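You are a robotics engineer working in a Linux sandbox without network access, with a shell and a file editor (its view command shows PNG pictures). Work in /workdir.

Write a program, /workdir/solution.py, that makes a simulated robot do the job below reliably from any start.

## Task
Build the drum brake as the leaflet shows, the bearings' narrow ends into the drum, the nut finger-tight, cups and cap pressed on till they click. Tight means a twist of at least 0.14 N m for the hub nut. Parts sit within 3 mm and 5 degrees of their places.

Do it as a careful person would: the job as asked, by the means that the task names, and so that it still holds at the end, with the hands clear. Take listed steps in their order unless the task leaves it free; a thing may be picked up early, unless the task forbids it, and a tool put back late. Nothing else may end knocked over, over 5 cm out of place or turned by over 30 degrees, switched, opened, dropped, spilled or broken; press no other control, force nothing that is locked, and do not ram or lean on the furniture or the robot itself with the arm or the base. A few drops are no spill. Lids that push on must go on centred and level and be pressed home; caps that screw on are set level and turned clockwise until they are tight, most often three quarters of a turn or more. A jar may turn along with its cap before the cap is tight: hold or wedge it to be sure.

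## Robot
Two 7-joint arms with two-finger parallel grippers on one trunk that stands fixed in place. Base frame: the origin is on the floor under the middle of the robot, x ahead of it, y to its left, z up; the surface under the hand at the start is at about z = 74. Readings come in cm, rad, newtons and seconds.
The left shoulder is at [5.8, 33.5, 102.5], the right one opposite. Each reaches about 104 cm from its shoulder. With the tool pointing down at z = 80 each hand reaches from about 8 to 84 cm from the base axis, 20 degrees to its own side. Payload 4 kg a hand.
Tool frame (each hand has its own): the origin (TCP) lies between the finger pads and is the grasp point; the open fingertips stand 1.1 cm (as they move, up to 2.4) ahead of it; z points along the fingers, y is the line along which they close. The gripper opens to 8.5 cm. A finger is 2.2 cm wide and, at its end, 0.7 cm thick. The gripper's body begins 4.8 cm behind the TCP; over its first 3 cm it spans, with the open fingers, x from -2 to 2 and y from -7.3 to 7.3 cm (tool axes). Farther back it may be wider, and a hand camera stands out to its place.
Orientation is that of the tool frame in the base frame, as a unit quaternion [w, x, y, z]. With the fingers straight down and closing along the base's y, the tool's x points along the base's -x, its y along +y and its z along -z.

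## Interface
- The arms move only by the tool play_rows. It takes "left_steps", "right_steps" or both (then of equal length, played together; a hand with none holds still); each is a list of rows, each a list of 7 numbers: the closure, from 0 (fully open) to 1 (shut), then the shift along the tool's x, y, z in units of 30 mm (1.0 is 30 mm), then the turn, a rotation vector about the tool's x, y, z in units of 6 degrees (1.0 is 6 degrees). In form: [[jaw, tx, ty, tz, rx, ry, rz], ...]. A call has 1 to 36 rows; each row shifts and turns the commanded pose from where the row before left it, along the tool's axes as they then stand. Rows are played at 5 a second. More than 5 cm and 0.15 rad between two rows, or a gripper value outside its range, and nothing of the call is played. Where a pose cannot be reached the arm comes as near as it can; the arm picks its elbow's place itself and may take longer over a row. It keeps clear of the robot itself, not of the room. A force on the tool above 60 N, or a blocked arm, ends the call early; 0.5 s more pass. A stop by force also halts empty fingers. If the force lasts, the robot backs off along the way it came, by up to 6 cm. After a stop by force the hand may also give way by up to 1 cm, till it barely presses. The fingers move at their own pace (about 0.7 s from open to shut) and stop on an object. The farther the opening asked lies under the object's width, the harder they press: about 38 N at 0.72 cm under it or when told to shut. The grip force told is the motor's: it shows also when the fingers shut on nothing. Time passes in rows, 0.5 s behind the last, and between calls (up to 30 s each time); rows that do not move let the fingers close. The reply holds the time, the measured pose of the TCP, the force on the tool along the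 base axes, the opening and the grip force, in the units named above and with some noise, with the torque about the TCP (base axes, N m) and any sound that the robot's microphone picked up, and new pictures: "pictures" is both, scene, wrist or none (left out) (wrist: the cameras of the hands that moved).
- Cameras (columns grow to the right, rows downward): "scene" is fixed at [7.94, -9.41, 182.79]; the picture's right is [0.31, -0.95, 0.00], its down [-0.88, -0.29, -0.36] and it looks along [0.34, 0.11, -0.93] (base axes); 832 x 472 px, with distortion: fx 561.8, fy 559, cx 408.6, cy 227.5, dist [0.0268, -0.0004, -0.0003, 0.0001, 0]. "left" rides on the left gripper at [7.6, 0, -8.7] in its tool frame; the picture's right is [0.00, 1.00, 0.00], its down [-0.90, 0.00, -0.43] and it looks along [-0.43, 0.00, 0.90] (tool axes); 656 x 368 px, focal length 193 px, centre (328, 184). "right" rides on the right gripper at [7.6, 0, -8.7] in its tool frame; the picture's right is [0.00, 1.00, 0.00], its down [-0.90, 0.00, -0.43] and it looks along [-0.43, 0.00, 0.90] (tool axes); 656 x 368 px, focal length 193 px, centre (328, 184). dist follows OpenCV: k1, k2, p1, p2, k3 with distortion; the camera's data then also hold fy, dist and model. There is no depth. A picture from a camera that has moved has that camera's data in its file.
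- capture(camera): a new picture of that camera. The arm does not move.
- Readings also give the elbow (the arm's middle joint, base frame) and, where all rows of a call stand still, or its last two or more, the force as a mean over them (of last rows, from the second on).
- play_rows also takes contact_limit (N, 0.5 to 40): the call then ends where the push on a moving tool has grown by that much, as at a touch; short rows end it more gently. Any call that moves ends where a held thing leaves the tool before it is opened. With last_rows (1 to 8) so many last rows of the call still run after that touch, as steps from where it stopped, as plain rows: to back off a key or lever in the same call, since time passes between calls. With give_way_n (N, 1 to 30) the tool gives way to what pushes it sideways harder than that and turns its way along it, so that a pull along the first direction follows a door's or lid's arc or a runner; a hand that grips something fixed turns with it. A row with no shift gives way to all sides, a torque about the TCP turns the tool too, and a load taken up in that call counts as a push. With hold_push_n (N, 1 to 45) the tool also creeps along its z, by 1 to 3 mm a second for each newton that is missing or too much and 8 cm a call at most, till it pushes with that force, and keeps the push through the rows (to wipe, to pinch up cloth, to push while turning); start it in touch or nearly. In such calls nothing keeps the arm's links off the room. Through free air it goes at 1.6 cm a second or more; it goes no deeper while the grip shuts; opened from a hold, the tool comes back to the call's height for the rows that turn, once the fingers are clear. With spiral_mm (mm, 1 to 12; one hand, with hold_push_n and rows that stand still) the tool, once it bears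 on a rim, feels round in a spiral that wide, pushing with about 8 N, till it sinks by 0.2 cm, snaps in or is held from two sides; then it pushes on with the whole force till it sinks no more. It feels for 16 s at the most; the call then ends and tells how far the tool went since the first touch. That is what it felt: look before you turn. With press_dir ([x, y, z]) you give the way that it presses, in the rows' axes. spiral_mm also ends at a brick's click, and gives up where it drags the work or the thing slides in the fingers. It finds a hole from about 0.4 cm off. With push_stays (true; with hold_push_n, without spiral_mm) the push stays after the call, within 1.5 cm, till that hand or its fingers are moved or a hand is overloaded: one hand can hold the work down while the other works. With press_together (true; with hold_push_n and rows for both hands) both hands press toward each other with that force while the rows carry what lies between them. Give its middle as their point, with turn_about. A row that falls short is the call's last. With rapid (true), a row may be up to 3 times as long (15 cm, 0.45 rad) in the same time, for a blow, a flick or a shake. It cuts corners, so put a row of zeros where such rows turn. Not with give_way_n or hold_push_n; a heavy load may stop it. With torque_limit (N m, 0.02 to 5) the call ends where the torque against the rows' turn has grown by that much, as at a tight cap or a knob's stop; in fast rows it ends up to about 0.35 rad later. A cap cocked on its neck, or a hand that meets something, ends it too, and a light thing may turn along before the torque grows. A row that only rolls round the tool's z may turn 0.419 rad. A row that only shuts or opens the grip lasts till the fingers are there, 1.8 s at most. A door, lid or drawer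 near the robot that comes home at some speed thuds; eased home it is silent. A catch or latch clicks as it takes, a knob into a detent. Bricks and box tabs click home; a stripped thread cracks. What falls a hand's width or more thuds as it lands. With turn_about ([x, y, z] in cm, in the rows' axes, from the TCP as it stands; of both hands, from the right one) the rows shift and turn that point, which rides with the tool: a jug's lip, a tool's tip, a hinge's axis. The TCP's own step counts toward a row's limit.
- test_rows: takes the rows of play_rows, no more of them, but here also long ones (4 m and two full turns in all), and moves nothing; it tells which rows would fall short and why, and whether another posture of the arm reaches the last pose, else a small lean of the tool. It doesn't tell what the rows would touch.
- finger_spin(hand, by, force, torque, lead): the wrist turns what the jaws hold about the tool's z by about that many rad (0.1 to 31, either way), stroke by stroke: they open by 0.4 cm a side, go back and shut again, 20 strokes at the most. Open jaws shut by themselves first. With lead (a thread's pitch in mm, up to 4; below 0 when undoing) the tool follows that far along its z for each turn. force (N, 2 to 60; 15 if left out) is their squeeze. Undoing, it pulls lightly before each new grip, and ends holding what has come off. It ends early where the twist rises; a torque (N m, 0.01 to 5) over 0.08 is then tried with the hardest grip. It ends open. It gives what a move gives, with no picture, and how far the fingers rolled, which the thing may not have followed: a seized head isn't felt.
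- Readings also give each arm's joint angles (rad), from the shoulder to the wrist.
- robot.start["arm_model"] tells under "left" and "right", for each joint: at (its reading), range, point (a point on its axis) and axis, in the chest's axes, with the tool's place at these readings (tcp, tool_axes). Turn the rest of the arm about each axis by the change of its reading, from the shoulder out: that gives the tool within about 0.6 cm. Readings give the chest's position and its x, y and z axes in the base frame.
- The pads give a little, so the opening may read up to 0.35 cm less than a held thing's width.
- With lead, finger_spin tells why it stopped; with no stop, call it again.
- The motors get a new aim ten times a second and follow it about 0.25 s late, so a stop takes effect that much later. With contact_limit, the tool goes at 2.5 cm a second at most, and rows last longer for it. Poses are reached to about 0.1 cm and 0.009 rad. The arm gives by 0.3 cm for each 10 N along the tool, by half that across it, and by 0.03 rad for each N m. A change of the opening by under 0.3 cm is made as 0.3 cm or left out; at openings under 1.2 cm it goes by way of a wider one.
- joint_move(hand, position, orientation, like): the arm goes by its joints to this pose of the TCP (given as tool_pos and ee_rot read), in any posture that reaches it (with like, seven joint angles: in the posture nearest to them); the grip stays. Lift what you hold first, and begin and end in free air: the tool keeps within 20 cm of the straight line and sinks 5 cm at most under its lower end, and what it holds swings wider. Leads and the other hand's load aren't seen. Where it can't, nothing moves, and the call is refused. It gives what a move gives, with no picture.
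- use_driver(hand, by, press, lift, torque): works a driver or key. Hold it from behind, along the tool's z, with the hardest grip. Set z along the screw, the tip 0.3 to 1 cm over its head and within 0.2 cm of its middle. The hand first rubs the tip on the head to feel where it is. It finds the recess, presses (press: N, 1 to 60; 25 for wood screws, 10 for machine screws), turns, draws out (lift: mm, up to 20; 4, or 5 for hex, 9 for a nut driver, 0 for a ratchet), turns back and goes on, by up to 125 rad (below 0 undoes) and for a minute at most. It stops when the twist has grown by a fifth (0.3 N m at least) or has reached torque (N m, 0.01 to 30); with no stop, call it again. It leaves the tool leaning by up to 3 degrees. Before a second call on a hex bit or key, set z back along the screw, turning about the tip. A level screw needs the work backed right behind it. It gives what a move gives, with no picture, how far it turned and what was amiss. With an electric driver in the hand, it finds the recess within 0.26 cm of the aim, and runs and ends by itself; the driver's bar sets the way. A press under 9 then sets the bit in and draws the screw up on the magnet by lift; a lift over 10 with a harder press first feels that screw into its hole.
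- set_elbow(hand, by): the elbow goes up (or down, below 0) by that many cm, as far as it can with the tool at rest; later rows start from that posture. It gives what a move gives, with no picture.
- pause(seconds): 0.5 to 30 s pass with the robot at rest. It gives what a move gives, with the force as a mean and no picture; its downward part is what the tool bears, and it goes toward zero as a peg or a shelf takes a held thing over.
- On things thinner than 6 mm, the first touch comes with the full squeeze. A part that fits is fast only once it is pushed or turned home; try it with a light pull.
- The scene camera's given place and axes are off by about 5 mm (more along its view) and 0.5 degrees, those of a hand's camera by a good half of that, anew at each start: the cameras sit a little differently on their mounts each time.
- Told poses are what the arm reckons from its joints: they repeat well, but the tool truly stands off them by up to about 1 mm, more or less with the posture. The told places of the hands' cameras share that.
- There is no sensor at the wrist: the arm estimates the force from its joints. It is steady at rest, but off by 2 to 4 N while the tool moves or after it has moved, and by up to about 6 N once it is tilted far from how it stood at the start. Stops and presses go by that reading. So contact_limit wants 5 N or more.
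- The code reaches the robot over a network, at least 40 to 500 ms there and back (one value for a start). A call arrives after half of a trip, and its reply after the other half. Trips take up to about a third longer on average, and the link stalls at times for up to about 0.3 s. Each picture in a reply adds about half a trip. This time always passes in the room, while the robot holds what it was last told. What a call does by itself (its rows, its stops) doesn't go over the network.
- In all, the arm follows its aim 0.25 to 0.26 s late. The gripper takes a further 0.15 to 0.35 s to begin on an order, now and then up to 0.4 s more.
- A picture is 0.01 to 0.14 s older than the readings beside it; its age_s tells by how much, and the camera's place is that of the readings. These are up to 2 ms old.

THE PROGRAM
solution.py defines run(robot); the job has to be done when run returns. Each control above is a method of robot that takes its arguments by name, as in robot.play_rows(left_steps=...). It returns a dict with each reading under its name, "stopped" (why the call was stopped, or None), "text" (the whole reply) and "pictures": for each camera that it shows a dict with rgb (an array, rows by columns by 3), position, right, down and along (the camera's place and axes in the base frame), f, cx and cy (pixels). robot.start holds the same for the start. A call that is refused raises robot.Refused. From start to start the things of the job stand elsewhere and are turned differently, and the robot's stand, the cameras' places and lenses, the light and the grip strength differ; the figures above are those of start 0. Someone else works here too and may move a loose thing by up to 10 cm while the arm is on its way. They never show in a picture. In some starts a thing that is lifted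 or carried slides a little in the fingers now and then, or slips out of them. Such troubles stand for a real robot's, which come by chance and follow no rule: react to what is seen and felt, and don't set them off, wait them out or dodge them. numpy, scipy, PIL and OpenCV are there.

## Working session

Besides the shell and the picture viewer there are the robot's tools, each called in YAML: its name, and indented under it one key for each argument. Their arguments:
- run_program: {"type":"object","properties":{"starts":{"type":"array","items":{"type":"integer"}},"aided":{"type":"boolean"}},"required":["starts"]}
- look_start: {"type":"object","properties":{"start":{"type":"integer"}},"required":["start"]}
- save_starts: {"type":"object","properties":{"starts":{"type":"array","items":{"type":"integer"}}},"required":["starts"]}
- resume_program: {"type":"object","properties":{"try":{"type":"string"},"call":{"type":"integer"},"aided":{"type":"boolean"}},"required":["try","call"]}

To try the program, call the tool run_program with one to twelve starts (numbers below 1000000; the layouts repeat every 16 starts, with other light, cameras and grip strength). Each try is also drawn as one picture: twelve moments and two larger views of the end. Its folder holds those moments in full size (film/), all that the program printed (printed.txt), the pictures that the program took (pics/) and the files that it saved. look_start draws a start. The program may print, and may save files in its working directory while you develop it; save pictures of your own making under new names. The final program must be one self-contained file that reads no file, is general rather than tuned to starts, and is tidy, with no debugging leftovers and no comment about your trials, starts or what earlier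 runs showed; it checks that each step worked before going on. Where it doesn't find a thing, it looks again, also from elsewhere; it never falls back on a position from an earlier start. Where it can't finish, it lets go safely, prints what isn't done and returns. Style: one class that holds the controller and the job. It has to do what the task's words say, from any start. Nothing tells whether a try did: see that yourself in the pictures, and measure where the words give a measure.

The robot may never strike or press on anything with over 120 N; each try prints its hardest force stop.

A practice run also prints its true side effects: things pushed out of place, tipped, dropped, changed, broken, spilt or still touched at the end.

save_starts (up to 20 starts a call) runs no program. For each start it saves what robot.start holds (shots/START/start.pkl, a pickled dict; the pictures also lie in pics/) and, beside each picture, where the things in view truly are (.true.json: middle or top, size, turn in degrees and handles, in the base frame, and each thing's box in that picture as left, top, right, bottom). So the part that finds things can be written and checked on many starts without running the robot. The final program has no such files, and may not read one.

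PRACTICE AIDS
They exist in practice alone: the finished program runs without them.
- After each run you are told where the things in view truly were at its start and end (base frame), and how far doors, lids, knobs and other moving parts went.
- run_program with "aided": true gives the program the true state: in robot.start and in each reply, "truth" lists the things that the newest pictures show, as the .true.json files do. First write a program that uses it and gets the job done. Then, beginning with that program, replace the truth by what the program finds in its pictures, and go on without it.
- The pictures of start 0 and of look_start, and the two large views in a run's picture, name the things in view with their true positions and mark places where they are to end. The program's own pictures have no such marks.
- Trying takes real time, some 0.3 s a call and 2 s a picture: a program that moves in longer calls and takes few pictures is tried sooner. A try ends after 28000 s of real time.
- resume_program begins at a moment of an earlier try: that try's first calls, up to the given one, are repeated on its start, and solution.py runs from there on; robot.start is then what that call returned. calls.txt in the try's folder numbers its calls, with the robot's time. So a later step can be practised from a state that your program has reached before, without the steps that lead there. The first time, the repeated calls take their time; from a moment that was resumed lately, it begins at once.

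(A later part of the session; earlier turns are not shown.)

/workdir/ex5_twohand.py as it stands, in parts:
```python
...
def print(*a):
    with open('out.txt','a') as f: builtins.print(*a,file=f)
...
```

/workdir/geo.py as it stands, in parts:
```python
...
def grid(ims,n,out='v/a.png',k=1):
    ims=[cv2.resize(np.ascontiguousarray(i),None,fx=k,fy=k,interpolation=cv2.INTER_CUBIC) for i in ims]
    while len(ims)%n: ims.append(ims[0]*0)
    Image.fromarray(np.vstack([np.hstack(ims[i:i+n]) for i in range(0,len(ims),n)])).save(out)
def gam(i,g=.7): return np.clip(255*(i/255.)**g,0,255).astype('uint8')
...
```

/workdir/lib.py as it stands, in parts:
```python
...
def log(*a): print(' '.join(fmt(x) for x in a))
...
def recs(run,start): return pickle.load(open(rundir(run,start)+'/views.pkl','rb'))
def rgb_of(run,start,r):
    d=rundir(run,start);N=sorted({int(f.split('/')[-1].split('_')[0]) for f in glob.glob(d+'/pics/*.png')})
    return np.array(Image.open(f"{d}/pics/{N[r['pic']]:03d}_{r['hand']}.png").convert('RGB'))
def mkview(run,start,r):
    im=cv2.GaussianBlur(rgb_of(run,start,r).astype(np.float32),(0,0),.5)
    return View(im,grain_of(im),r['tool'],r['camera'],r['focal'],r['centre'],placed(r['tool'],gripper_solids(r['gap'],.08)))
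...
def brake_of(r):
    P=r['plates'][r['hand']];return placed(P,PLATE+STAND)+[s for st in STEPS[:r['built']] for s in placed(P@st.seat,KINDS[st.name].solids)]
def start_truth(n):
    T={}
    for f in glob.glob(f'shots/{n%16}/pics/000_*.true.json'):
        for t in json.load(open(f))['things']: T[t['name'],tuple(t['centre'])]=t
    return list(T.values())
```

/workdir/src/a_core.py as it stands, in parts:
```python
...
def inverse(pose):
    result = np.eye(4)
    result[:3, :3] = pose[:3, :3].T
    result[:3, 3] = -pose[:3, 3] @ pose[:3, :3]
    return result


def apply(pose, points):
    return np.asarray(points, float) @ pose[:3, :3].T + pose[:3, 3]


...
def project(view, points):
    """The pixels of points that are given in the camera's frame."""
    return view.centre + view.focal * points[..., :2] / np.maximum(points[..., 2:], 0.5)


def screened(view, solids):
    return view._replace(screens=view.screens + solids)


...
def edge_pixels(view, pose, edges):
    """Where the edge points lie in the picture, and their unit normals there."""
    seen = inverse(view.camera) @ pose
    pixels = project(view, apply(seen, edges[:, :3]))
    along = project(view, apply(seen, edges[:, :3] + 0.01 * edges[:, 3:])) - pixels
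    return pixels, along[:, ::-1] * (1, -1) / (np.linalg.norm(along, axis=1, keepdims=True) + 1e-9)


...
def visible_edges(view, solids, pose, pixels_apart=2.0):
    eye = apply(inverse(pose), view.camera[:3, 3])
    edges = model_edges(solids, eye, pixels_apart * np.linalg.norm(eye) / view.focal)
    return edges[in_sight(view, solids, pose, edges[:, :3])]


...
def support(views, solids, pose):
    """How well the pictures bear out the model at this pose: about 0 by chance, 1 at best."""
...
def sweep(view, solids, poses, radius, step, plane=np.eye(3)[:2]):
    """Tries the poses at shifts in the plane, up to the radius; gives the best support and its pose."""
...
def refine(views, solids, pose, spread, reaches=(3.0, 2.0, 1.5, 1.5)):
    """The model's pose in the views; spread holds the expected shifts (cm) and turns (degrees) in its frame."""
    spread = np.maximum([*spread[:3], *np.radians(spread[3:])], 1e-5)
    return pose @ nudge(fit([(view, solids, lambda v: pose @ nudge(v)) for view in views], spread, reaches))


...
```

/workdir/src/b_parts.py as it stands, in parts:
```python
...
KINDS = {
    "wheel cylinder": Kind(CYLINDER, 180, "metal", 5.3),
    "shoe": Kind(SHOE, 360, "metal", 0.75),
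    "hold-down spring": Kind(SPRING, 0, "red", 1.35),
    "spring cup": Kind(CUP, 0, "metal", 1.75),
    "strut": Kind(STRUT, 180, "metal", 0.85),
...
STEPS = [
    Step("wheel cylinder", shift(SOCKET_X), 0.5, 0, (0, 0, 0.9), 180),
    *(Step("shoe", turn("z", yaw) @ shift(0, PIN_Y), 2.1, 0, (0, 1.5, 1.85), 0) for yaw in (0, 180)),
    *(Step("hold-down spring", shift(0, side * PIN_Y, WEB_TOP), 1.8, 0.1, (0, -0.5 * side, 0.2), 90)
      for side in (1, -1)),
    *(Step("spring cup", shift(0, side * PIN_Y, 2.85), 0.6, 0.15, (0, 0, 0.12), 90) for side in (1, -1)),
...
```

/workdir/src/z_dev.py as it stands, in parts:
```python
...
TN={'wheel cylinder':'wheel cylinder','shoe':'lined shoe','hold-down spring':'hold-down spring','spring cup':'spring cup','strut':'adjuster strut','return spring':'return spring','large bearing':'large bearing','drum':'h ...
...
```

```bash
cd /workdir && cat src/c_robot.py
```

```text
def surface_points(solids):
    return model_edges(solids, np.array([0, 0, 200.0]), 0.3)[:, :3]


def lying(name):
    """The model of a part as it lies on the table, and its height there."""
    if name == "washer":
        return WASHER + WASHER_REST, 180, REST_HEIGHT
    return KINDS[name].solids, KINDS[name].period, 0.0


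def find_parts(views, names, table):
    """The parts of these names that the views show on the table."""
    masks = [colour_masks(view, table) for view in views]
    candidates = []
    for name in dict.fromkeys(names):
        solids, period, height = lying(name)
        colour = [mask[KINDS[name].colour] for mask in masks]
        for match, pose in likely_places(views, colour, KINDS[name].solids, KINDS[name].period, table + height):
            score, pose = settle(views, solids, period, pose, 0.8, 10 if KINDS[name].period > 90 else 90)
            if score > SEEN + 0.08:
                candidates.append((match * score ** 2, Part(name, pose)))
    spots = []
    for merit, part in sorted(candidates, key=lambda candidate: -candidate[0]):
        near = [spot for spot in spots if any(distance(part.pose, other.pose) < 1.5 for _, other in spot.values())]
        if near:
            near[0].setdefault(part.name, (merit, part))
        else:
            spots.append({part.name: (merit, part)})
    merits = np.array([[spot.get(name, [0])[0] for spot in spots] for name in names])
    return [spots[k][names[n]][1] for n, k in zip(*linear_sum_assignment(-merits)) if merits[n, k]]


# ---------------------------------------------------------------- the robot and its job

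SIDES = {"left": 1, "right": -1}
OPEN = 8.5
FAST = 4.5
GENTLE = 2.4
TOUCH = 7.0
SEEN = 0.3
ATTEMPTS = 3
SLACK = 1.5
WRIST_RANGE = 140
SURVEY_YAWS = (0, 60, 120, 30)


def wrist_yaw(hand, tool):
    """The tool's yaw from the middle of the range that this hand's wrist allows."""
    return wrap(yaw_of(tool) - 115 * SIDES[hand])


class BrakeBuilder:
    """Drives the robot through the leaflet's steps. A step that does not work raises RuntimeError."""

    def __init__(self, robot):
        self.robot = robot
        self.readings = dict(robot.start)
        self.hand = "left"
        self.aim = {hand: self.tool(hand) for hand in SIDES}
        self.gap = dict.fromkeys(SIDES, OPEN)
        self.mount = {}
        for hand in SIDES:
            picture = robot.start["pictures"][hand]
            axes = Rotation.from_matrix(np.transpose([picture[key] for key in ("right", "down", "along")]))
            self.mount[hand] = inverse(self.aim[hand]) @ nudge([*picture["position"], *axes.as_rotvec()])
        self.plates = {}
        self.loose = []
        self.built = []
        self.held = None
        self.taken = None
        self.clicked = False
        self.survey_yaws = cycle(SURVEY_YAWS)

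    # ------------------------------------------------------------ moving

    @property
    def plate(self):
        """The plate's pose as the working hand reckons it."""
        return self.plates[self.hand]

    def tool(self, hand=None):
        hand = hand or self.hand
        w, x, y, z = self.readings[hand + "_ee_rot"]
        return nudge([*self.readings[hand + "_tool_pos"], *Rotation.from_quat([x, y, z, w]).as_rotvec()])

    def force(self):
        return np.array(self.readings[self.hand + "_wrist_force"])

    def note(self, reply, hands):
        """Takes in a reply and draws the hands' aims toward their readings: a little for noise, else all the way."""
        self.readings.update(reply)
        self.clicked |= "snap" in reply["text"] or "click" in reply["text"]
        for hand in hands:
            error = inverse(self.aim[hand]) @ self.tool(hand)
            error = np.array([*error[:3, 3], *rotvec(error)])
            noise = np.abs(error) < np.repeat([0.15, 0.015], 3)
            self.aim[hand] = self.aim[hand] @ nudge(np.where(noise, 0.3 * error, error))
        if self.held is not None and "left the tool" in (reply["stopped"] or ""):
            self.held = None
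            raise RuntimeError("it slipped out of the fingers")
        return reply["stopped"]

    def play(self, routes, **options):
        """Takes each hand along its route; gives the reason if the robot stopped on the way."""
        for first in range(0, max(map(len, routes.values())), 36):
            for hand, poses in routes.items():
                poses = [self.aim[hand]] + poses[first:first + 36]
                changes = [inverse(before) @ after for before, after in zip(poses, poses[1:])]
                options[hand + "_steps"] = np.array([
                    [1 - self.gap[hand] / OPEN, *change[:3, 3] / 3, *np.degrees(rotvec(change)) / 6]
                    for change in changes]).tolist()
            reply = self.robot.play_rows(**options)
            self.aim.update({hand: poses[first:first + 36][-1] for hand, poses in routes.items()})
            if self.note(reply, routes):
                return reply["stopped"]
        return None

    def stay(self, rows=1, **options):
        return self.play({self.hand: [self.aim[self.hand]] * rows}, **options)

    def move(self, *legs):
        """Goes along the legs through free air."""
        stopped = self.play({self.hand: route(self.aim[self.hand], *legs)})
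        if stopped or distance(self.tool(), legs[-1][0]) > 1.0:
            raise RuntimeError(stopped or "the arm fell short")

    def lower(self, *legs):
        """Goes along the legs till something is touched; tells whether it was."""
        return bool(self.play({self.hand: route(self.aim[self.hand], *legs)}, contact_limit=TOUCH))

    def raised(self, height):
        return shift(z=height) @ self.aim[self.hand]

    def grip(self, gap):
        self.gap[self.hand] = float(np.clip(gap, 0, OPEN))
        self.stay()
        self.stay()
        return self.readings[self.hand + "_finger_gap"]

    def travel(self, goal, height=None):
        """Goes up, across at the height (over the spindle, if none is given) and down to the goal."""
        start = self.aim[self.hand]
        height = max(height or self.plate[2, 3] + SPINDLE_TOP + 4.5, start[2, 3], goal[2, 3])
        swing = wrist_yaw(self.hand, goal) - wrist_yaw(self.hand, start)
        middle = upright(*(start[:2, 3] + goal[:2, 3]) / 2, height, yaw_of(start) + swing / 2)
        ends = [shift(z=height - pose[2, 3]) @ pose for pose in (start, goal)]
        step = FAST if self.held is None else GENTLE
        self.move((ends[0], step), (middle, step), (ends[1], step), (goal, step))

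    def park(self):
        side = SIDES[self.hand]
        self.travel(upright(36, 38 * side, 102, 45 * side), 102)

    def use(self, hand):
        if hand != self.hand:
            self.park()
            self.hand = hand

    # ------------------------------------------------------------ seeing

    def view_of(self, hand):
        picture, tool = self.readings["pictures"][hand], self.tool(hand)
        image = cv2.GaussianBlur(np.asarray(picture["rgb"], np.float32), (0, 0), 0.5)
        fingers = placed(tool, gripper_solids(self.readings[hand + "_finger_gap"], 0.08))
        centre = np.array([picture["cx"], picture["cy"]]) - 0.5
        return View(image, grain_of(image), tool, tool @ self.mount[hand], picture["f"], centre, fingers)

    def look(self):
        self.stay(pictures="wrist")
        return self.view_of(self.hand)

    def fitted(self):
        """The models of the parts that are in their places."""
        return [solid for step in self.built for solid in placed(self.plate @ step.seat, KINDS[step.name].solids)]

    def brake(self):
        return placed(self.plate, PLATE + STAND) + self.fitted()

    def find_plate(self):
        """Finds the plate from high up, over other parts of the table if need be."""
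        for x, y in ((45, 10), (55, 25), (55, -10), (35, 0)):
            self.travel(upright(x, y, 102, 0), 102)
            view = self.look()
            plate = sweep(view, PLATE[:2], [shift(x, y, TABLE + PLATE_HEIGHT)], 22, 0.25)[1]
            score, plate = sweep(view, PLATE, [plate @ turn("z", yaw) for yaw in range(0, 360, 3)], 0.8, 0.16)
            #D log("plate", score, six(plate))
            if score > SEEN:
                return plate
        raise RuntimeError("the backing plate is not to be seen")

    def calibrate(self, plate):
        """Finds how the camera sits on the working hand, and the plate's pose, from views all round the spindle."""
        views = []
        for yaw, height in ((60, 18), (180, 13), (120, 13), (90, 13), (0, 13)):
            self.travel(upright(*plate[:2, 3], plate[2, 3] + height, yaw * SIDES[self.hand]), plate[2, 3] + 13)
            views.append(self.look())
        pads, last = pad_solids(self.readings[self.hand + "_finger_gap"]), views[-1]
        trials = [shift(z=z) @ last.tool for z in np.arange(-0.9, 1, 0.15)]
        mount = inverse(sweep(last._replace(screens=[]), pads, trials, 1.0, 0.06)[1]) @ last.camera
        views = [view._replace(camera=view.tool @ mount) for view in views]
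        plate = sweep(views[-1], PLATE, [plate @ turn("z", yaw) for yaw in range(-6, 7)], 1.5, 0.08)[1]

        def sights(view, index):
            def shown(v, pose):
                return view.camera @ inverse(view.camera @ nudge(v[:6])) @ pose
            return [(view._replace(screens=[]), pads, lambda v: shown(v, view.tool)),
                    (view, PLATE, lambda v: shown(v, shift(*v[index:index + 3]) @ plate @ nudge(v[6:12])))]

        spread = [0.3] * 3 + [0.01] * 3 + [0.5] * 3 + [1e-5, 1e-5, 0.05] + [0.03] * 3 * len(views)
        values = fit([sight for k, view in enumerate(views) for sight in sights(view, 12 + 3 * k)],
                     spread, (4, 3, 2, 1.5, 1.5))
        mount, plate = mount @ nudge(values[:6]), plate @ nudge(values[6:12])
        score = support([view._replace(camera=view.tool @ mount) for view in views], PLATE, plate)
        #D log("calibrated", self.hand, score, six(mount), six(plate))
        if score < SEEN:
            raise RuntimeError("the views of the plate do not agree")
        self.mount[self.hand], self.plates[self.hand] = mount, plate

    def set_up(self):
        self.hand = "right"
        self.use("left")
        self.calibrate(self.find_plate())
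        self.use("right")
        self.calibrate(self.plates["left"])

    def survey(self):
        """Finds the loose parts from both sides of the plate."""
        views, yaw = [], next(self.survey_yaws)
        for hand in sorted(SIDES, key=lambda hand: hand != self.hand):
            self.use(hand)
            self.gap[hand] = OPEN
            for x in (58, 38):
                self.travel(upright(x, 22 * SIDES[hand], 95, yaw * SIDES[hand]))
                views.append(screened(self.look(), self.brake()))
        names = [step.name for step in STEPS[len(self.built):]]
        self.loose = find_parts(views, names, self.plate[2, 3] - PLATE_HEIGHT)
        #D dev_survey(self, names)

    def locate(self, views, name, pose, spread):
        """The support and the pose of a part that is near this pose."""
        kind = KINDS[name]
        pose = refine(views, kind.solids, pose, (*spread[:5], spread[5] if kind.period else 0))
        return support(views, kind.solids, pose), pose

    # ------------------------------------------------------------ picking up

    def claim(self, name):
        """Takes a part off the list of loose ones, after searching the table if it is not on it."""
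        for _ in range(len(SURVEY_YAWS)):
            if any(part.name == name for part in self.loose):
                break
            self.survey()
        parts = [part for part in self.loose if part.name == name]
        if not parts:
            raise RuntimeError("it is not to be seen")
        self.loose = [other for other in self.loose if other is not parts[0]]
        return parts[0]

    def obstacles(self):
        return self.brake() + [solid for part in self.loose for solid in placed(part.pose, lying(part.name)[0])]

    def choose_grasp(self, step, pose):
        """The part's pose among those that look alike, and the hold on it, that leave the hand the most room."""
        kind, seat = KINDS[step.name], self.plate @ step.seat
        hold = upright(*step.tips, step.yaw) @ shift(z=-tip_reach(kind.width))
        holds = [hold, turn("z", 180) @ hold if kind.period == 180 else hold @ turn("z", 180)]
        holds = [hold for hold in holds if abs(wrist_yaw(self.hand, seat @ hold)) < WRIST_RANGE]
        holds = holds[:2 if kind.period == 360 else 1]
        obstacles = self.obstacles()
        points = surface_points(obstacles)

        def cost(option):
            tool = option[0] @ option[1]
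            swing = wrist_yaw(self.hand, tool) - wrist_yaw(self.hand, self.aim[self.hand])
            blind = hidden(option[0][None, :3, 3], (tool @ self.mount[self.hand])[:3, 3], obstacles)[0]
            return (crowding(tool, kind.width + SLACK, points) + 3 * blind + abs(swing) / 100
                    + 1000 * (abs(wrist_yaw(self.hand, tool)) > WRIST_RANGE))

        period = 180 if step.name == "washer" else kind.period or 10
        first = 90 * (step.name == "washer")
        best = min(((pose @ turn("z", first + yaw), hold) for yaw in range(0, 360, period) for hold in holds), key=cost)
        #D log("  grasp cost", cost(best), "yaw", yaw_of(best[0] @ best[1]))
        return best

    def inspect(self, name, pose):
        """The part's pose, from a look at the place where it was last seen."""
        solids, period, _ = lying(name)
        view = screened(self.look(), self.obstacles())
        score, found = settle([view], solids, period, pose, 1.0, 6 if KINDS[name].period > 90 else 90)
        #D log("  inspect", score, six(found)[[0, 1, 5]], "moved", six(inverse(pose) @ found)[[0, 1, 5]], tru(name, found))
        if score < SEEN + 0.1:
            raise RuntimeError("it is no longer where it was")
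        return found

    def pick(self, step):
        kind = KINDS[step.name]
        pose = self.claim(step.name).pose
        self.use("left" if pose[1, 3] > -4 else "right")
        self.gap[self.hand] = kind.width + SLACK
        pose, hold = self.choose_grasp(step, pose)
        for _ in range(ATTEMPTS):
            self.travel(shift(z=4) @ pose @ hold)
            pose, hold = self.choose_grasp(step, self.inspect(step.name, pose))
            if abs(wrap(yaw_of(pose @ hold) - yaw_of(self.tool()))) < 15:
                break
        grasp = pose @ hold
        self.move((shift(z=3.5) @ grasp, 2))
        if self.lower((shift(z=0.6) @ grasp, 0.5), (grasp, 0.3)):
            raise RuntimeError("the fingers met something on their way down")
        view = screened(self.look(), self.obstacles())
        score, pose = self.locate([view], step.name, pose, (0.2, 0.2, 0.03, 0, 0, 2))
        #D log("  down", score, six(inverse(grasp @ inverse(hold)) @ pose))
        if score < SEEN and len(visible_edges(view, kind.solids, pose)) > 30:
            raise RuntimeError("it is not between the fingers")
        gap = self.grip(kind.width - 1)
        #D log("  gripped", feel(self))
        if abs(gap - kind.width) > 0.3:
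            self.grip(kind.width + SLACK)
            raise RuntimeError("the grip missed it")
        self.held, self.taken = inverse(self.tool()) @ pose, Part(step.name, pose)
        self.move((self.raised(0.6), 0.3), (self.lifted(pose), 0.5))
        if self.readings[self.hand + "_finger_gap"] < kind.width - 0.3:
            raise RuntimeError("it slid to the fingertips")
        self.check_hold()

    def lifted(self, pose):
        """The tool's pose a little higher and a little farther from the plate's rim."""
        away = (pose[:2, 3] - self.plate[:2, 3]) / distance(pose, self.plate)
        return shift(*0.6 * away) @ self.raised(1.0)

    def check_hold(self):
        """Measures how the part sits in the fingers; gives the view."""
        view = self.look()
        expected = view.tool @ self.held
        trials = [self.locate([screened(view, self.brake())], self.taken.name, shift(z=-slide) @ expected,
                              (0.2, 0.1, 0.05, 1, 1 + 5 * slide, 2)) for slide in (0, 0.3, 0.6, 0.9, 1.2)]
        score, pose = max(trials, key=lambda trial: trial[0] + 0.06 * (trial is trials[0]))
        #D log("  hold", [t[0] for t in trials], six(inverse(expected) @ pose), "at", pose[:3, 3], feel(self), tru(self.taken.name, pose))
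        if score < SEEN:
            raise RuntimeError("it has shifted in the fingers")
        self.held = inverse(view.tool) @ pose
        return screened(view, placed(pose, KINDS[self.taken.name].solids))

    # ------------------------------------------------------------ putting in place

    def holding(self, pose, height=0.0):
        """The tool's pose that has the held part at this height over the pose."""
        return shift(z=height) @ pose @ inverse(self.held)

    def height_over(self, seat):
        return (inverse(seat) @ self.tool() @ self.held)[2, 3]

    def release(self):
        self.held = None
        self.grip(KINDS[self.taken.name].width + 0.7)
        self.move((self.raised(1), 0.5), (self.raised(3.5), 1.5))

    def insert(self, step):
        """Brings the held part over its seat, lines it up by sight and lowers it by feel."""
        seat = self.plate @ step.seat
        over_spindle = self.holding(seat, SPINDLE_TOP + 1.2 - step.seat[2, 3])[2, 3]
        self.travel(self.holding(seat, step.entry + 1.2), over_spindle)
        view = screened(self.check_hold(), self.fitted())
        plate = refine([view], PLATE, self.plate, (0.06, 0.06, 0.04, 0, 0, 0.1))
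        #D log("  plate", support([view], PLATE, plate), six(inverse(self.plate) @ plate))
        seat = plate @ step.seat
        self.move((self.holding(seat, step.entry + 0.4), 1))
        #D log("  aligned", six(inverse(seat) @ self.tool() @ self.held))
        end = step.drop - 0.15
        self.lower((self.holding(seat, step.entry - 0.4), 0.1), (self.holding(seat, min(step.entry - 0.45, end + 0.5)), 0.3),
                   (self.holding(seat, end), 0.1))
        #D log("  lowered", six(inverse(seat) @ self.tool() @ self.held), feel(self))
        if self.height_over(seat) > step.entry - 0.3:
            self.stay(5, hold_push_n=8, spiral_mm=3)
            #D log("  spiral", six(inverse(seat) @ self.tool() @ self.held), feel(self))
            if self.height_over(seat) > step.entry - 0.3:
                raise RuntimeError("it does not go onto its seat")
        #D self.look(); log("  in", tru(step.name, seat))

    def press(self, step):
        """Presses the part from above with the fingertips; tells whether it went home."""
        gap, top = PRESSES[step.name]
        home = shift(z=top + tip_reach(gap)) @ upright(*(self.plate @ step.seat)[:3, 3], yaw_of(self.tool()))
        clear = shift(z=min(step.entry, 3.6) + 0.8) @ home
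        self.move((clear, 1.5))
        self.grip(gap)
        self.clicked = False
        rest = self.force()
        self.lower((shift(z=-0.2) @ home, 0.2))
        for _ in range(25):
            force, height = self.force() - rest, self.tool()[2, 3] - home[2, 3]
            #D log("  press", six(inverse(self.plate @ step.seat) @ self.tool())[:2], height, force, self.readings[self.hand + "_finger_gap"])
            done = self.clicked if step.name in CLICKING else height < 0.12 and force[2] > 25
            if done or force[2] > 48:
                break
            if self.play({self.hand: route(self.aim[self.hand], (shift(*0.03 * force[:2]) @ self.raised(-0.4), 0.3))}):
                break
        for _ in range(2):
            self.play({self.hand: route(self.aim[self.hand], (shift(z=3) @ clear, 0.5))})
        return done

    def tighten(self, step):
        """Runs the nut down its thread till the twist rises."""
        for _ in range(6):
            reply = self.robot.finger_spin(hand=self.hand, by=31, force=15, torque=0.3, lead=1.5)
            self.held = None
            self.note(reply, [self.hand])
            #D log("  spun", six(inverse(self.plate) @ self.tool())[:3], feel(self))
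            if "twist" in reply["text"]:
                return
        raise RuntimeError("the nut does not come tight")

    def verify(self, step):
        seat = self.plate @ step.seat
        score, pose = self.locate([screened(self.look(), self.brake())], step.name, seat, (0.1, 0.1, 0.3, 2, 2, 3))
        #D log("  RESULT", score, six(inverse(seat) @ pose), tru(step.name, seat))

    def fit_part(self, step):
        self.pick(step)
        self.insert(step)
        if step.name == "nut":
            self.tighten(step)
        self.release()
        if step.name in PRESSES:
            any(self.press(step) for _ in range(ATTEMPTS))
        self.verify(step)

    # ------------------------------------------------------------ the drum

    def carry(self, *legs, **options):
        """Takes the drum along the legs with both hands; tells whether it was stopped."""
        start = self.tool("right") @ self.held
        poses = [pose @ inverse(start) for pose in route(start, *legs)]
        return bool(self.play({hand: [pose @ self.aim[hand] for pose in poses] for hand in SIDES}, **options))

    def check_drum(self):
        """Measures with both cameras how the drum hangs in the hands."""
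        self.play({hand: [self.aim[hand]] for hand in SIDES}, pictures="wrist")
        across = self.plates["right"] @ inverse(self.plates["left"])
        left, right = (self.view_of(hand) for hand in SIDES)
        left = left._replace(camera=across @ left.camera)
        views = [screened(left, right.screens), screened(right, left.screens)]
        expected = right.tool @ self.held
        pose = refine(views, DRUM, expected, (0.2, 0.2, 0.4, 3, 3, 1), (8, 5, 3, 2, 1.5, 1.5))
        #D log("  drum", [support([v], DRUM, pose) for v in views], six(inverse(expected) @ pose), "at", six(inverse(self.plate) @ pose), [self.readings[h + "_wrist_force"] for h in SIDES], tru("drum", pose))
        self.held = inverse(right.tool) @ pose

    def fit_drum(self, step):
        pose = self.claim("drum").pose
        self.use("right")
        grasps = {}
        for hand in ("right", "left"):
            self.hand, self.gap[hand] = hand, 2.6
            pose = pose @ turn("z", wrap(yaw_of(pose) + 20, 90) - 20 - yaw_of(pose))
            goal = shift(z=3) @ pose @ DRUM_GRASPS[hand]
            if hand == "left":
                self.travel(upright(*goal[:2, 3] + (-12, 22), 98, yaw_of(goal)))
                self.move((shift(-4, 6, 12) @ goal, FAST), (shift(z=9) @ goal, FAST), (goal, FAST))
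            else:
                self.travel(goal)
            found = self.inspect("drum", pose)
            pose = found @ turn("z", wrap(yaw_of(found) - yaw_of(pose), 90) + yaw_of(pose) - yaw_of(found))
            grasps[hand] = pose @ DRUM_GRASPS[hand]
        for hand in ("left", "right"):
            self.hand = hand
            self.move((shift(z=2.5) @ grasps[hand], 1))
            if self.lower((grasps[hand], 0.4)):
                raise RuntimeError("the fingers met something on their way down")
        for hand in ("left", "right"):
            self.hand = hand
            self.grip(0)
            #D log("  gripped", feel(self))
        pose = grasps["right"] @ inverse(DRUM_GRASPS["right"])
        self.held, self.taken = inverse(self.tool()) @ pose, Part("drum", pose)
        self.check_drum()
        seat = self.plate @ step.seat
        away = shift(*0.04 * (pose - seat)[:2, 3]) @ pose
        self.carry((shift(z=1.5) @ away, 0.3), (shift(z=3) @ away, 0.5))
        self.check_drum()
        top = shift(z=step.entry + 1.8) @ seat
        self.carry((shift(z=top[2, 3] - away[2, 3]) @ away, 0.8))
        self.check_drum()
        self.carry((shift(z=top[2, 3] - away[2, 3]) @ away, 0.8), (top, 0.8))
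        for height in (step.entry + 0.6, 3.6, 3.3):
            self.check_drum()
            self.carry((shift(z=self.height_over(seat)) @ seat, 0.2), (shift(z=height) @ seat, 0.4))
        self.check_drum()
        self.carry((shift(z=-0.5) @ seat, 0.15), contact_limit=TOUCH)
        self.check_drum()
        self.held = None
        for hand in ("left", "right"):
            self.gap[hand] = 2.6
        self.play({hand: [self.aim[hand]] * 5 for hand in SIDES})
        for hand in ("left", "right"):
            self.hand = hand
            self.move((self.raised(3), 1))
        self.hand = "left"
        goal = self.aim["left"]
        self.move((shift(-4, 6, 4) @ goal, FAST), (upright(*goal[:2, 3] + (-12, 22), 98, yaw_of(goal)), FAST))
        self.use("right")
        self.verify(step)

    # ------------------------------------------------------------ the job

    def recover(self):
        """Puts back what the hand holds, takes the hand up and forgets where the loose parts lay."""
        self.stay()
        if self.held is not None:
            self.travel(self.holding(self.taken.pose, 2), self.plate[2, 3] + SPINDLE_TOP + 6)
            self.lower((self.holding(self.taken.pose, -0.3), 0.2))
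            self.release()
        self.travel(shift(z=max(0, 93 - self.aim[self.hand][2, 3])) @ self.aim[self.hand])
        self.loose = []

    def build(self):
        self.set_up()
        for step in STEPS:
            for attempt in range(ATTEMPTS + 1):
                #D log("STEP", step.name, attempt)
                try:
                    if attempt:
                        self.recover()
                    (self.fit_drum if step.name == "drum" else self.fit_part)(step)
                    break
                except RuntimeError as setback:
                    #D log("SETBACK", setback)
                    pass
            else:
                return
            self.built.append(step)
        self.park()


def run(robot):
    BrakeBuilder(robot).build()
```

```bash
cd /workdir && cat src/z_dev.py; cat lib.py; cat sm.py; cat sh.py; cat vw.py; ls; ls runs 2>/dev/null
```

```text
import pickle, sys, time, traceback
np.set_printoptions(precision=2, suppress=True, linewidth=250)
TN={'wheel cylinder':'wheel cylinder','shoe':'lined shoe','hold-down spring':'hold-down spring','spring cup':'spring cup','strut':'adjuster strut','return spring':'return spring','large bearing':'large bearing','drum':'hub drum','small bearing':'small bearing','washer':'thrust washer','nut':'hub nut','cap':'grease cap'}
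DEV=dict(calls=0,pics=0,t=0,views=[],truth=None)
def six(T): return np.r_[T[:3,3],np.degrees(rotvec(T))]
def tpose(t):
    sh=t['name']=='lined shoe'
    return shift(*t['centre'][:2],t['foot_top_z'][0])@turn('z',t['yaw']+(-90 if sh else 90))@shift(0,1.21*sh)
def fmt(a):
    if isinstance(a,(float,np.floating)): return f'{a:.2f}'
    if isinstance(a,(np.ndarray,list,tuple)): return '['+' '.join(fmt(x) for x in a)+']'
    return str(a)
def log(*a):
    with open('out.txt','a') as f: f.write(f"c{DEV['calls']} p{DEV['pics']} t{DEV['t']:.0f} "+' '.join(fmt(x) for x in a).replace('0.','.').replace('-.00','0').replace(' .00',' 0').replace('[.00','[0')+'\n') if False else f.write(f"c{DEV['calls']} p{DEV['pics']} t{DEV['t']:.0f} "+' '.join(fmt(x) for x in a)+'\n')
def tru(name,pose):
    L=[t for t in DEV['truth'] or [] if t['name']==TN[name]]
    if not L: return ''
    t=min(L,key=lambda t:np.linalg.norm(np.array(t['centre'])-pose[:3,3]))
    return f"TRUE {t['centre'][:2]} foot {t['foot_top_z'][0]} yaw {t['yaw']} tilt {t['tilt']}"
def feel(s): return f"F{fmt(s.readings[s.hand+'_wrist_force'])} gap {s.readings[s.hand+'_finger_gap']}"
STD=('time_s','left_','right_','chest','left joints','right joints','stops so far')
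_note=BrakeBuilder.note
def note(s,r,hands):
    DEV['calls']+=1;DEV['t']=r['time_s']
    if r.get('pictures'): DEV['pics']+=1;DEV['truth']=r.get('truth')
    ex=[l for l in r['text'].split('\n') if not l.startswith(STD) and 'as much as was asked' not in l and not l.startswith(('picture','truth'))]
    if ex: log('  >>',ex)
    return _note(s,r,hands)
BrakeBuilder.note=note
_view=BrakeBuilder.view_of
def view_of(s,h):
    v=_view(s,h)
    DEV['views'].append(dict(pic=DEV['pics'],call=DEV['calls'],hand=h,tool=v.tool,camera=v.camera,focal=v.focal,centre=v.centre,gap=s.readings[h+'_finger_gap'],truth=DEV['truth'],by=[f.name for f in traceback.extract_stack()[-5:-2]],
        plates=dict(s.plates),mount=dict(s.mount),built=len(s.built),held=s.held,loose=[tuple(p) for p in s.loose]))
    pickle.dump(DEV['views'],open('views.pkl','wb'));return v
BrakeBuilder.view_of=view_of
def dev_survey(s,names):
    log('SURVEY missing',[n for n in dict.fromkeys(names) if names.count(n)>sum(p.name==n for p in s.loose)])
def run(robot):
    t0=time.process_time()
    try: BrakeBuilder(robot).build()
    except Exception: log(traceback.format_exc());print(traceback.format_exc()[-400:])
    log('END cpu',time.process_time()-t0)
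import pickle,json,glob,time,re,sys
from geo import grid,gam,Image
def log(*a): print(' '.join(fmt(x) for x in a))
src=''.join(open(f).read() for f in sorted(glob.glob('src/[a-y]_*.py')))
exec(compile(re.sub(r'(?m)^( *)#D ',r'\1',src) if '-D' in sys.argv else src,'solution_src','exec'))
_d=open('src/z_dev.py').read();exec(_d[:_d.index('def log(')])
def rundir(run,start): return glob.glob(f'runs/{run:03d}_start{start}')[0]
def recs(run,start): return pickle.load(open(rundir(run,start)+'/views.pkl','rb'))
def rgb_of(run,start,r):
    d=rundir(run,start);N=sorted({int(f.split('/')[-1].split('_')[0]) for f in glob.glob(d+'/pics/*.png')})
    return np.array(Image.open(f"{d}/pics/{N[r['pic']]:03d}_{r['hand']}.png").convert('RGB'))
def mkview(run,start,r):
    im=cv2.GaussianBlur(rgb_of(run,start,r).astype(np.float32),(0,0),.5)
    return View(im,grain_of(im),r['tool'],r['camera'],r['focal'],r['centre'],placed(r['tool'],gripper_solids(r['gap'],.08)))
def rec(run,start,call,hand=None): return [r for r in recs(run,start) if r['call']==call and hand in(None,r['hand'])][0]
def brake_of(r):
    P=r['plates'][r['hand']];return placed(P,PLATE+STAND)+[s for st in STEPS[:r['built']] for s in placed(P@st.seat,KINDS[st.name].solids)]
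def start_truth(n):
    T={}
    for f in glob.glob(f'shots/{n%16}/pics/000_*.true.json'):
        for t in json.load(open(f))['things']: T[t['name'],tuple(t['centre'])]=t
    return list(T.values())
import sys,re,glob
# one line a start: steps with their setbacks
for d in sorted(glob.glob(f'runs/{int(sys.argv[1]):03d}_*'),key=lambda d:int(d.split('start')[1])):
    o=[];step='';last=None
    for l in open(d+'/out.txt'):
        m=re.match(r'c(\d+) p(\d+) t(\d+) +(.*)',l)
        if not m: o.append(l.strip()[-70:]);continue
        t=m[4]
        if t.startswith('STEP'): step=t[5:-2];continue
        e=t[8:40] if t.startswith('SETBACK') else 'thud' if 'thud' in t else 'spiral' if t.startswith('spiral') else t[7:] if t.startswith('SURVEY') and '[]' not in t else t if t.startswith('NOTE') else None
        if e: o.append((f'\n   {step}: ' if step!=last else '')+f'{m[1]} {e};');last=step
    print(d,'last:',step,*o)
import sys,re,glob
# sh.py run start [regex] [from call] [to call]
f=glob.glob(f'runs/{int(sys.argv[1]):03d}_start{sys.argv[2]}/out.txt')[0]
pat=sys.argv[3] if len(sys.argv)>3 else '.';a=int(sys.argv[4]) if len(sys.argv)>4 else 0;b=int(sys.argv[5]) if len(sys.argv)>5 else 9999
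for l in open(f):
    m=re.match(r'c(\d+) p(\d+) t(\d+) +(.*)',l)
    if not m: print(l,end='');continue
    if a<=int(m[1])<=b and re.search(pat,m[4]):
        s=re.sub(r'(?<![\d.])-?0\.00(?!\d)','0',m[4]);s=re.sub(r'(?<![\d.])0\.','.',s).replace(', ',' ');print(m[1],s)
from lib import *
# vw.py run start call[,hand]... : crops round the TCP
ims=[]
for a in sys.argv[1:]:
    run,st,c,*h=a.split(',');r=rec(int(run),int(st),int(c),{'l':'left','r':'right'}[h[0]] if h else None)
    ims.append(gam(rgb_of(int(run),int(st),r))[120:330,203:453])
grid(ims,min(3,len(ims)),k=2)
__pycache__
arm.py
dims.py
dimsX.pkl
dimsX2.pkl
dimsX_cam.pkl
dimsX_tool.pkl
ex1.py
ex2.py
ex3.py
ex3b.py
ex4.py
ex5.py
ex5_twohand.py
ex6.py
ex7.py
geo.py
lib.py
mk.sh
pics
runs
sh.py
shots
show.sh
sm.py
solution.py
src
start0
t1.py
t2.py
t3.py
t4.py
v
vw.py
xlib.py
002_start0
003_start0
004_start0
005_start0
005_start1
005_start2
005_start3
006_start0
006_start3
007_start0
007_start1
007_start3
007_start4
007_start5
008_start3
009_start1
010_start1
010_start3
010_start4
011_start4
012_start0
012_start1
012_start3
012_start4
013_start0
013_start1
013_start2
013_start3
013_start5
013_start7
014_start1
014_start2
014_start3
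015_start1
015_start7
016_start2
016_start3
017_start0
017_start1
017_start4
017_start5
017_start6
017_start7
017_start8
017_start9
018_start3
018_start4
018_start6
018_start8
```

```bash
cd /workdir && cat t4.py; cat geo.py | head -60; python3 sm.py 17; ls runs/017_start5 runs/017_start5/film; python3 - <<'E'
from lib import *
for n in range(16):
    T=start_truth(n)
    o=[]
    for t in T:
        if t['name'] in TN.values():
            r=np.hypot(t['centre'][0]-54,t['centre'][1]-3)
            if r<17.5: o.append(f"{t['name']}@{r:.1f}({t['centre'][0]:.0f},{t['centre'][1]:.0f})")
    print(n,o)
print(sorted({t['name'] for t in T}))
E
```

```text
from lib import *
out={}
for run,n in [(14,1),(14,2),(14,3)]+[(17,k) for k in(0,1,4,5,6,7,8,9)]:
    prev=None
    for r in recs(run,n):
        if r['by'][-1]!='check_hold': continue
        name=STEPS[r['built']].name;k=KINDS[name];v=screened(mkview(run,n,r),brake_of(r))
        if r['by'][-2]=='pick': H=r['held']
        E=r['tool']@H
        s0,P=sweep(v,k.solids,[E],1.3,.05,r['tool'][:3,[0,2]].T)
        P=refine([v],k.solids,P,(.2,.2,.3,2,2,2 if k.period else 0));s=support([v],k.solids,P)
        d=(inverse(r['tool'])@P-H)[:3,3];rot=np.degrees(rotvec(inverse(r['tool'])@P@inverse(H)))
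        t=min([t for t in r['truth'] if t['name']==TN[name]],key=lambda t:distance(tpose(t),E));dt=(inverse(r['tool'])@tpose(t)-H)[:3,3]
        if np.linalg.norm(d)>.25 or np.linalg.norm(dt)>.27 or np.linalg.norm(rot)>3: log(run,n,r['call'],r['by'][-2],name,s,d,rot,'true',dt)
        else: out.setdefault((name,r['by'][-2]),[]).append(np.r_[s,d,rot])
for k,v in out.items(): log(k,len(v),'min',np.min(v,0)[0],np.mean(v,0)[1:4],np.std(v,0)[1:])
import numpy as np, cv2, pickle, json
from PIL import Image
def ray(c,uv):
    uv=np.atleast_2d(np.array(uv,float))
    if 'dist' in c:
        K=np.array([[c['f'],0,c['cx']],[0,c.get('fy',c['f']),c['cy']],[0,0,1]])
        n=cv2.undistortPoints(uv[:,None,:],K,np.array(c['dist'],float))[:,0]
    else: n=(uv-[c['cx'],c['cy']])/c['f']
    return n[:,:1]*np.array(c['right'])+n[:,1:]*np.array(c['down'])+np.array(c['along'])
def onz(c,uv,z):
    d=ray(c,uv);p=np.array(c['position']);return p+d*((z-p[2])/d[:,2:])
def tri(obs):
    A=np.zeros((3,3));b=np.zeros(3)
    for c,uv in obs:
        d=ray(c,uv)[0];d/=np.linalg.norm(d);M=np.eye(3)-np.outer(d,d);A+=M;b+=M@np.array(c['position'])
    return np.linalg.solve(A,b)
def proj(c,P):
    P=np.array(P,float)-np.array(c['position'])
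    z=P@np.array(c['along']);x=P@np.array(c['right'])/z;y=P@np.array(c['down'])/z
    if 'dist' in c:
        k1,k2,p1,p2,k3=c['dist'];r=x*x+y*y;s=1+k1*r+k2*r*r+k3*r**3
        x,y=x*s+2*p1*x*y+p2*(r+2*x*x),y*s+p1*(r+2*y*y)+2*p2*x*y
    return np.stack([c['cx']+c['f']*x,c['cy']+c.get('fy',c['f'])*y],-1)
np.set_printoptions(precision=3,suppress=True,linewidth=160)
def snap(run,name):
    import glob
    return pickle.load(open(glob.glob(f'runs/{run:03d}_*/snap_{name}.pkl')[0],'rb'))
def grid(ims,n,out='v/a.png',k=1):
    ims=[cv2.resize(np.ascontiguousarray(i),None,fx=k,fy=k,interpolation=cv2.INTER_CUBIC) for i in ims]
    while len(ims)%n: ims.append(ims[0]*0)
    Image.fromarray(np.vstack([np.hstack(ims[i:i+n]) for i in range(0,len(ims),n)])).save(out)
def gam(i,g=.7): return np.clip(255*(i/255.)**g,0,255).astype('uint8')
def crop(c,P,w,h=None):
    h=h or w;u,v=np.round(proj(c,P)).astype(int)
    return cv2.getRectSubPix(c['rgb'],(w,h),(u-.5,v-.5))
runs/017_start0 last: cap 
   wheel cylinder: 33 missing [wheel cylinder]; 
   shoe: 71 it slipped out of the fingers; 111 it slipped out of the fingers; 125 it is no longer where it was;
runs/017_start1 last: cap 
   strut: 184 it is no longer where it was; 206 it slipped out of the fingers; 
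   small bearing: 335 it slipped out of the fingers;
runs/017_start4 last: washer 
   wheel cylinder: 36 it is no longer where it was; 47 missing [hold-down spring spring cup]; 
   shoe: 99 spiral; 
   washer: 357 thud; 357 it slipped out of the fingers; 371 it is no longer where it was; 385 it is no longer where it was; 401 it is no longer where it was;
runs/017_start5 last: hold-down spring 
   hold-down spring: 92 the arm fell short; 94 the arm fell short; 105 missing [spring cup]; 127 the arm fell short; 129 the arm fell short; 145 the fingers met something on the; 160 the arm fell short;
runs/017_start6 last: cap
runs/017_start7 last: spring cup 
   spring cup: 158 it is no longer where it was; 174 it is no longer where it was; 188 it is no longer where it was; 204 it is no longer where it was;
runs/017_start8 last: cap
runs/017_start9 last: spring cup 
   spring cup: 158 it is not between the fingers; 173 the arm fell short; 175 the arm fell short; 189 it is no longer where it was;
runs/017_start5:
calls.txt
film
film.png
out.txt
pics
printed.txt
solution.py
views.pkl

runs/017_start5/film:
00_0s.png
01_16s.png
02_35s.png
03_59s.png
04_86s.png
05_106s.png
06_129s.png
07_153s.png
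08_188s.png
09_241s.png
10_286s.png
11_325s.png
0 ['lined shoe@15.6(54,19)', 'hold-down spring@15.1(40,8)', 'spring cup@12.1(43,-2)']
1 ['lined shoe@16.0(51,19)', 'hold-down spring@12.3(43,8)', 'spring cup@15.5(39,7)', 'spring cup@16.8(37,1)']
2 ['lined shoe@14.0(60,16)', 'hold-down spring@13.1(44,11)', 'spring cup@12.9(41,3)', 'spring cup@14.7(40,9)']
3 ['spring cup@14.4(44,-7)']
4 ['lined shoe@15.8(52,19)', 'hold-down spring@16.0(38,2)', 'hold-down spring@14.2(41,9)', 'spring cup@15.6(39,-2)']
5 ['lined shoe@16.4(54,19)', 'hold-down spring@11.6(44,-2)', 'spring cup@16.2(38,6)']
6 ['lined shoe@15.4(57,18)', 'spring cup@13.1(41,1)']
7 ['lined shoe@14.4(57,17)', 'spring cup@12.1(48,-7)', 'spring cup@15.8(38,0)']
8 ['lined shoe@16.2(56,19)']
9 ['lined shoe@15.8(51,18)', 'hold-down spring@15.8(39,8)', 'spring cup@13.7(40,1)']
10 ['lined shoe@15.5(57,18)', 'spring cup@13.0(41,2)']
11 ['wheel cylinder@16.0(41,-6)', 'lined shoe@15.0(61,16)', 'hold-down spring@13.6(40,1)', 'spring cup@12.3(42,6)']
12 ['hold-down spring@16.8(41,13)']
13 ['lined shoe@15.2(52,18)', 'hold-down spring@12.9(42,0)', 'spring cup@15.2(39,4)']
14 ['lined shoe@14.2(57,17)', 'hold-down spring@17.1(40,12)', 'hold-down spring@16.3(46,18)']
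15 ['lined shoe@15.8(59,18)', 'hold-down spring@14.7(45,14)', 'spring cup@15.9(40,10)', 'spring cup@13.1(42,-2)']
['adjuster strut', 'grease cap', 'hold-down spring', 'hub drum', 'hub nut', 'large bearing', 'lined shoe', 'return spring', 'small bearing', 'spring cup', 'thrust washer', 'washer rest', 'wheel cylinder']
```

View /workdir/start0/pics/000_scene.png

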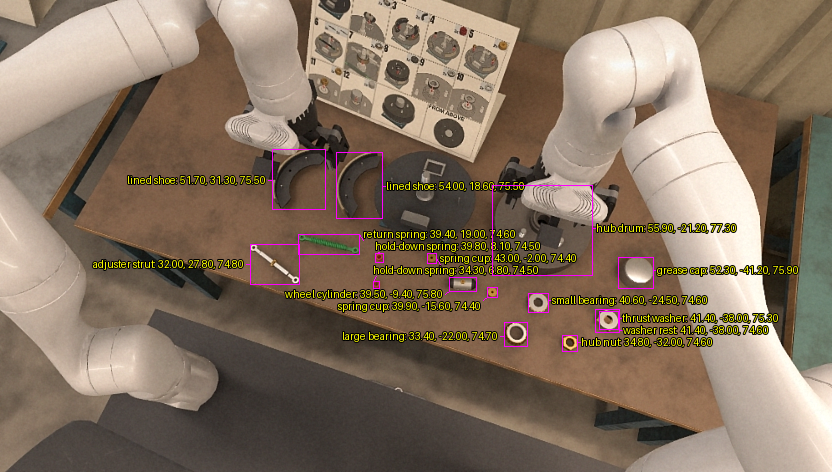

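```bash
cd /workdir && python3 sh.py 17 6 '>>|spun' 300 | cut -c1-330; cat > t4.py <<'E'
from lib import *
out={};ims=[]
for run,n in [(14,1),(14,2),(14,3)]+[(17,k) for k in(0,1,4,5,6,7,8,9)]:
    for r in recs(run,n):
        if r['by'][-1]!='check_hold': continue
        name=STEPS[r['built']].name;k=KINDS[name]
        if name not in('hold-down spring','spring cup','small bearing'): continue
        v=screened(mkview(run,n,r),brake_of(r))
        if r['by'][-2]=='pick': H=r['held']
        E=r['tool']@H
        E1=refine([v],k.solids,E,(.06,.06,.04,1,1,0));sE=support([v],k.solids,E1)
        s0,P=sweep(v,k.solids,[E],1.0,.05,r['tool'][:3,[0,2]].T)
        P=refine([v],k.solids,P,(.2,.2,.3,2,2,0));s=support([v],k.solids,P)
        d=(inverse(r['tool'])@P-H)[:3,3]
        out.setdefault((name,r['by'][-2]),[]).append([sE,s-sE,d@(-.58,0,.815),d@(.815,0,.58)])
        if n in(1,6,8) and run==17 and r['built'] in (3,5,11):
            c=project(v,apply(inverse(v.camera)@E1,[0,0,.5]));x0,y0=(c-40).astype(int)
            im=cv2.resize(gam(rgb_of(run,n,r))[y0:y0+80,x0:x0+80],None,fx=3,fy=3,interpolation=cv2.INTER_CUBIC)
            e=visible_edges(v,k.solids,E1)
            for p in edge_pixels(v,E1,e)[0]:
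                q=((p-(x0,y0)+.5)*3).astype(int)
                if 0<=q.min() and q.max()<240: im[q[1],q[0]]=(0,255,255)
            ims.append(im)
grid(ims,6)
for k,v in out.items(): v=np.array(v);log(k,len(v),'min',v.min(0),'max',v.max(0),'mean',v.mean(0),'sd',v.std(0))
E
python3 t4.py
```

```text
358 >> [fingers rolled: 17.977 strokes: 6]
358 spun [.03 0 10.31] F[-2.20 -1.20 .10] gap 3.72
359 >> [fingers rolled: 12.741 strokes: 5]
359 spun [-.01 0 9.96] F[-2.50 -1.30 -.20] gap 3.59
360 >> [fingers rolled: 6.946 strokes: 5 stopped: the twist at the wrist rose to the torque asked for]
360 spun [.02 .02 9.70] F[-3.80 -1.50 -.30] gap 3.64
389 >> [heard: snap]
[hold-down spring pick] 20 min [0.36 -0.04 -0.48 -0.07] max [0.71 0.03 0.52 0.09] mean [0.59 -0.00 -0.04 -0.02] sd [0.08 0.01 0.26 0.03]
[hold-down spring insert] 20 min [0.48 -0.07 -0.84 -0.08] max [0.67 0.09 0.93 0.08] mean [0.58 0.02 -0.05 -0.01] sd [0.05 0.04 0.47 0.04]
[spring cup pick] 16 min [0.50 -0.00 -0.28 -0.02] max [0.80 0.02 0.09 0.01] mean [0.65 0.00 -0.08 -0.00] sd [0.11 0.01 0.11 0.01]
[spring cup insert] 16 min [0.64 -0.01 -0.12 -0.03] max [0.79 0.03 0.56 -0.00] mean [0.71 0.01 0.06 -0.02] sd [0.04 0.01 0.15 0.01]
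[small bearing pick] 8 min [0.57 -0.01 -0.05 -0.09] max [0.76 0.08 0.64 -0.01] mean [0.69 0.02 0.23 -0.04] sd [0.05 0.03 0.22 0.03]
[small bearing insert] 7 min [0.40 -0.01 -0.38 -0.08] max [0.56 0.08 0.62 0.06] mean [0.50 0.02 0.07 -0.01] sd [0.06 0.04 0.37 0.05]
```

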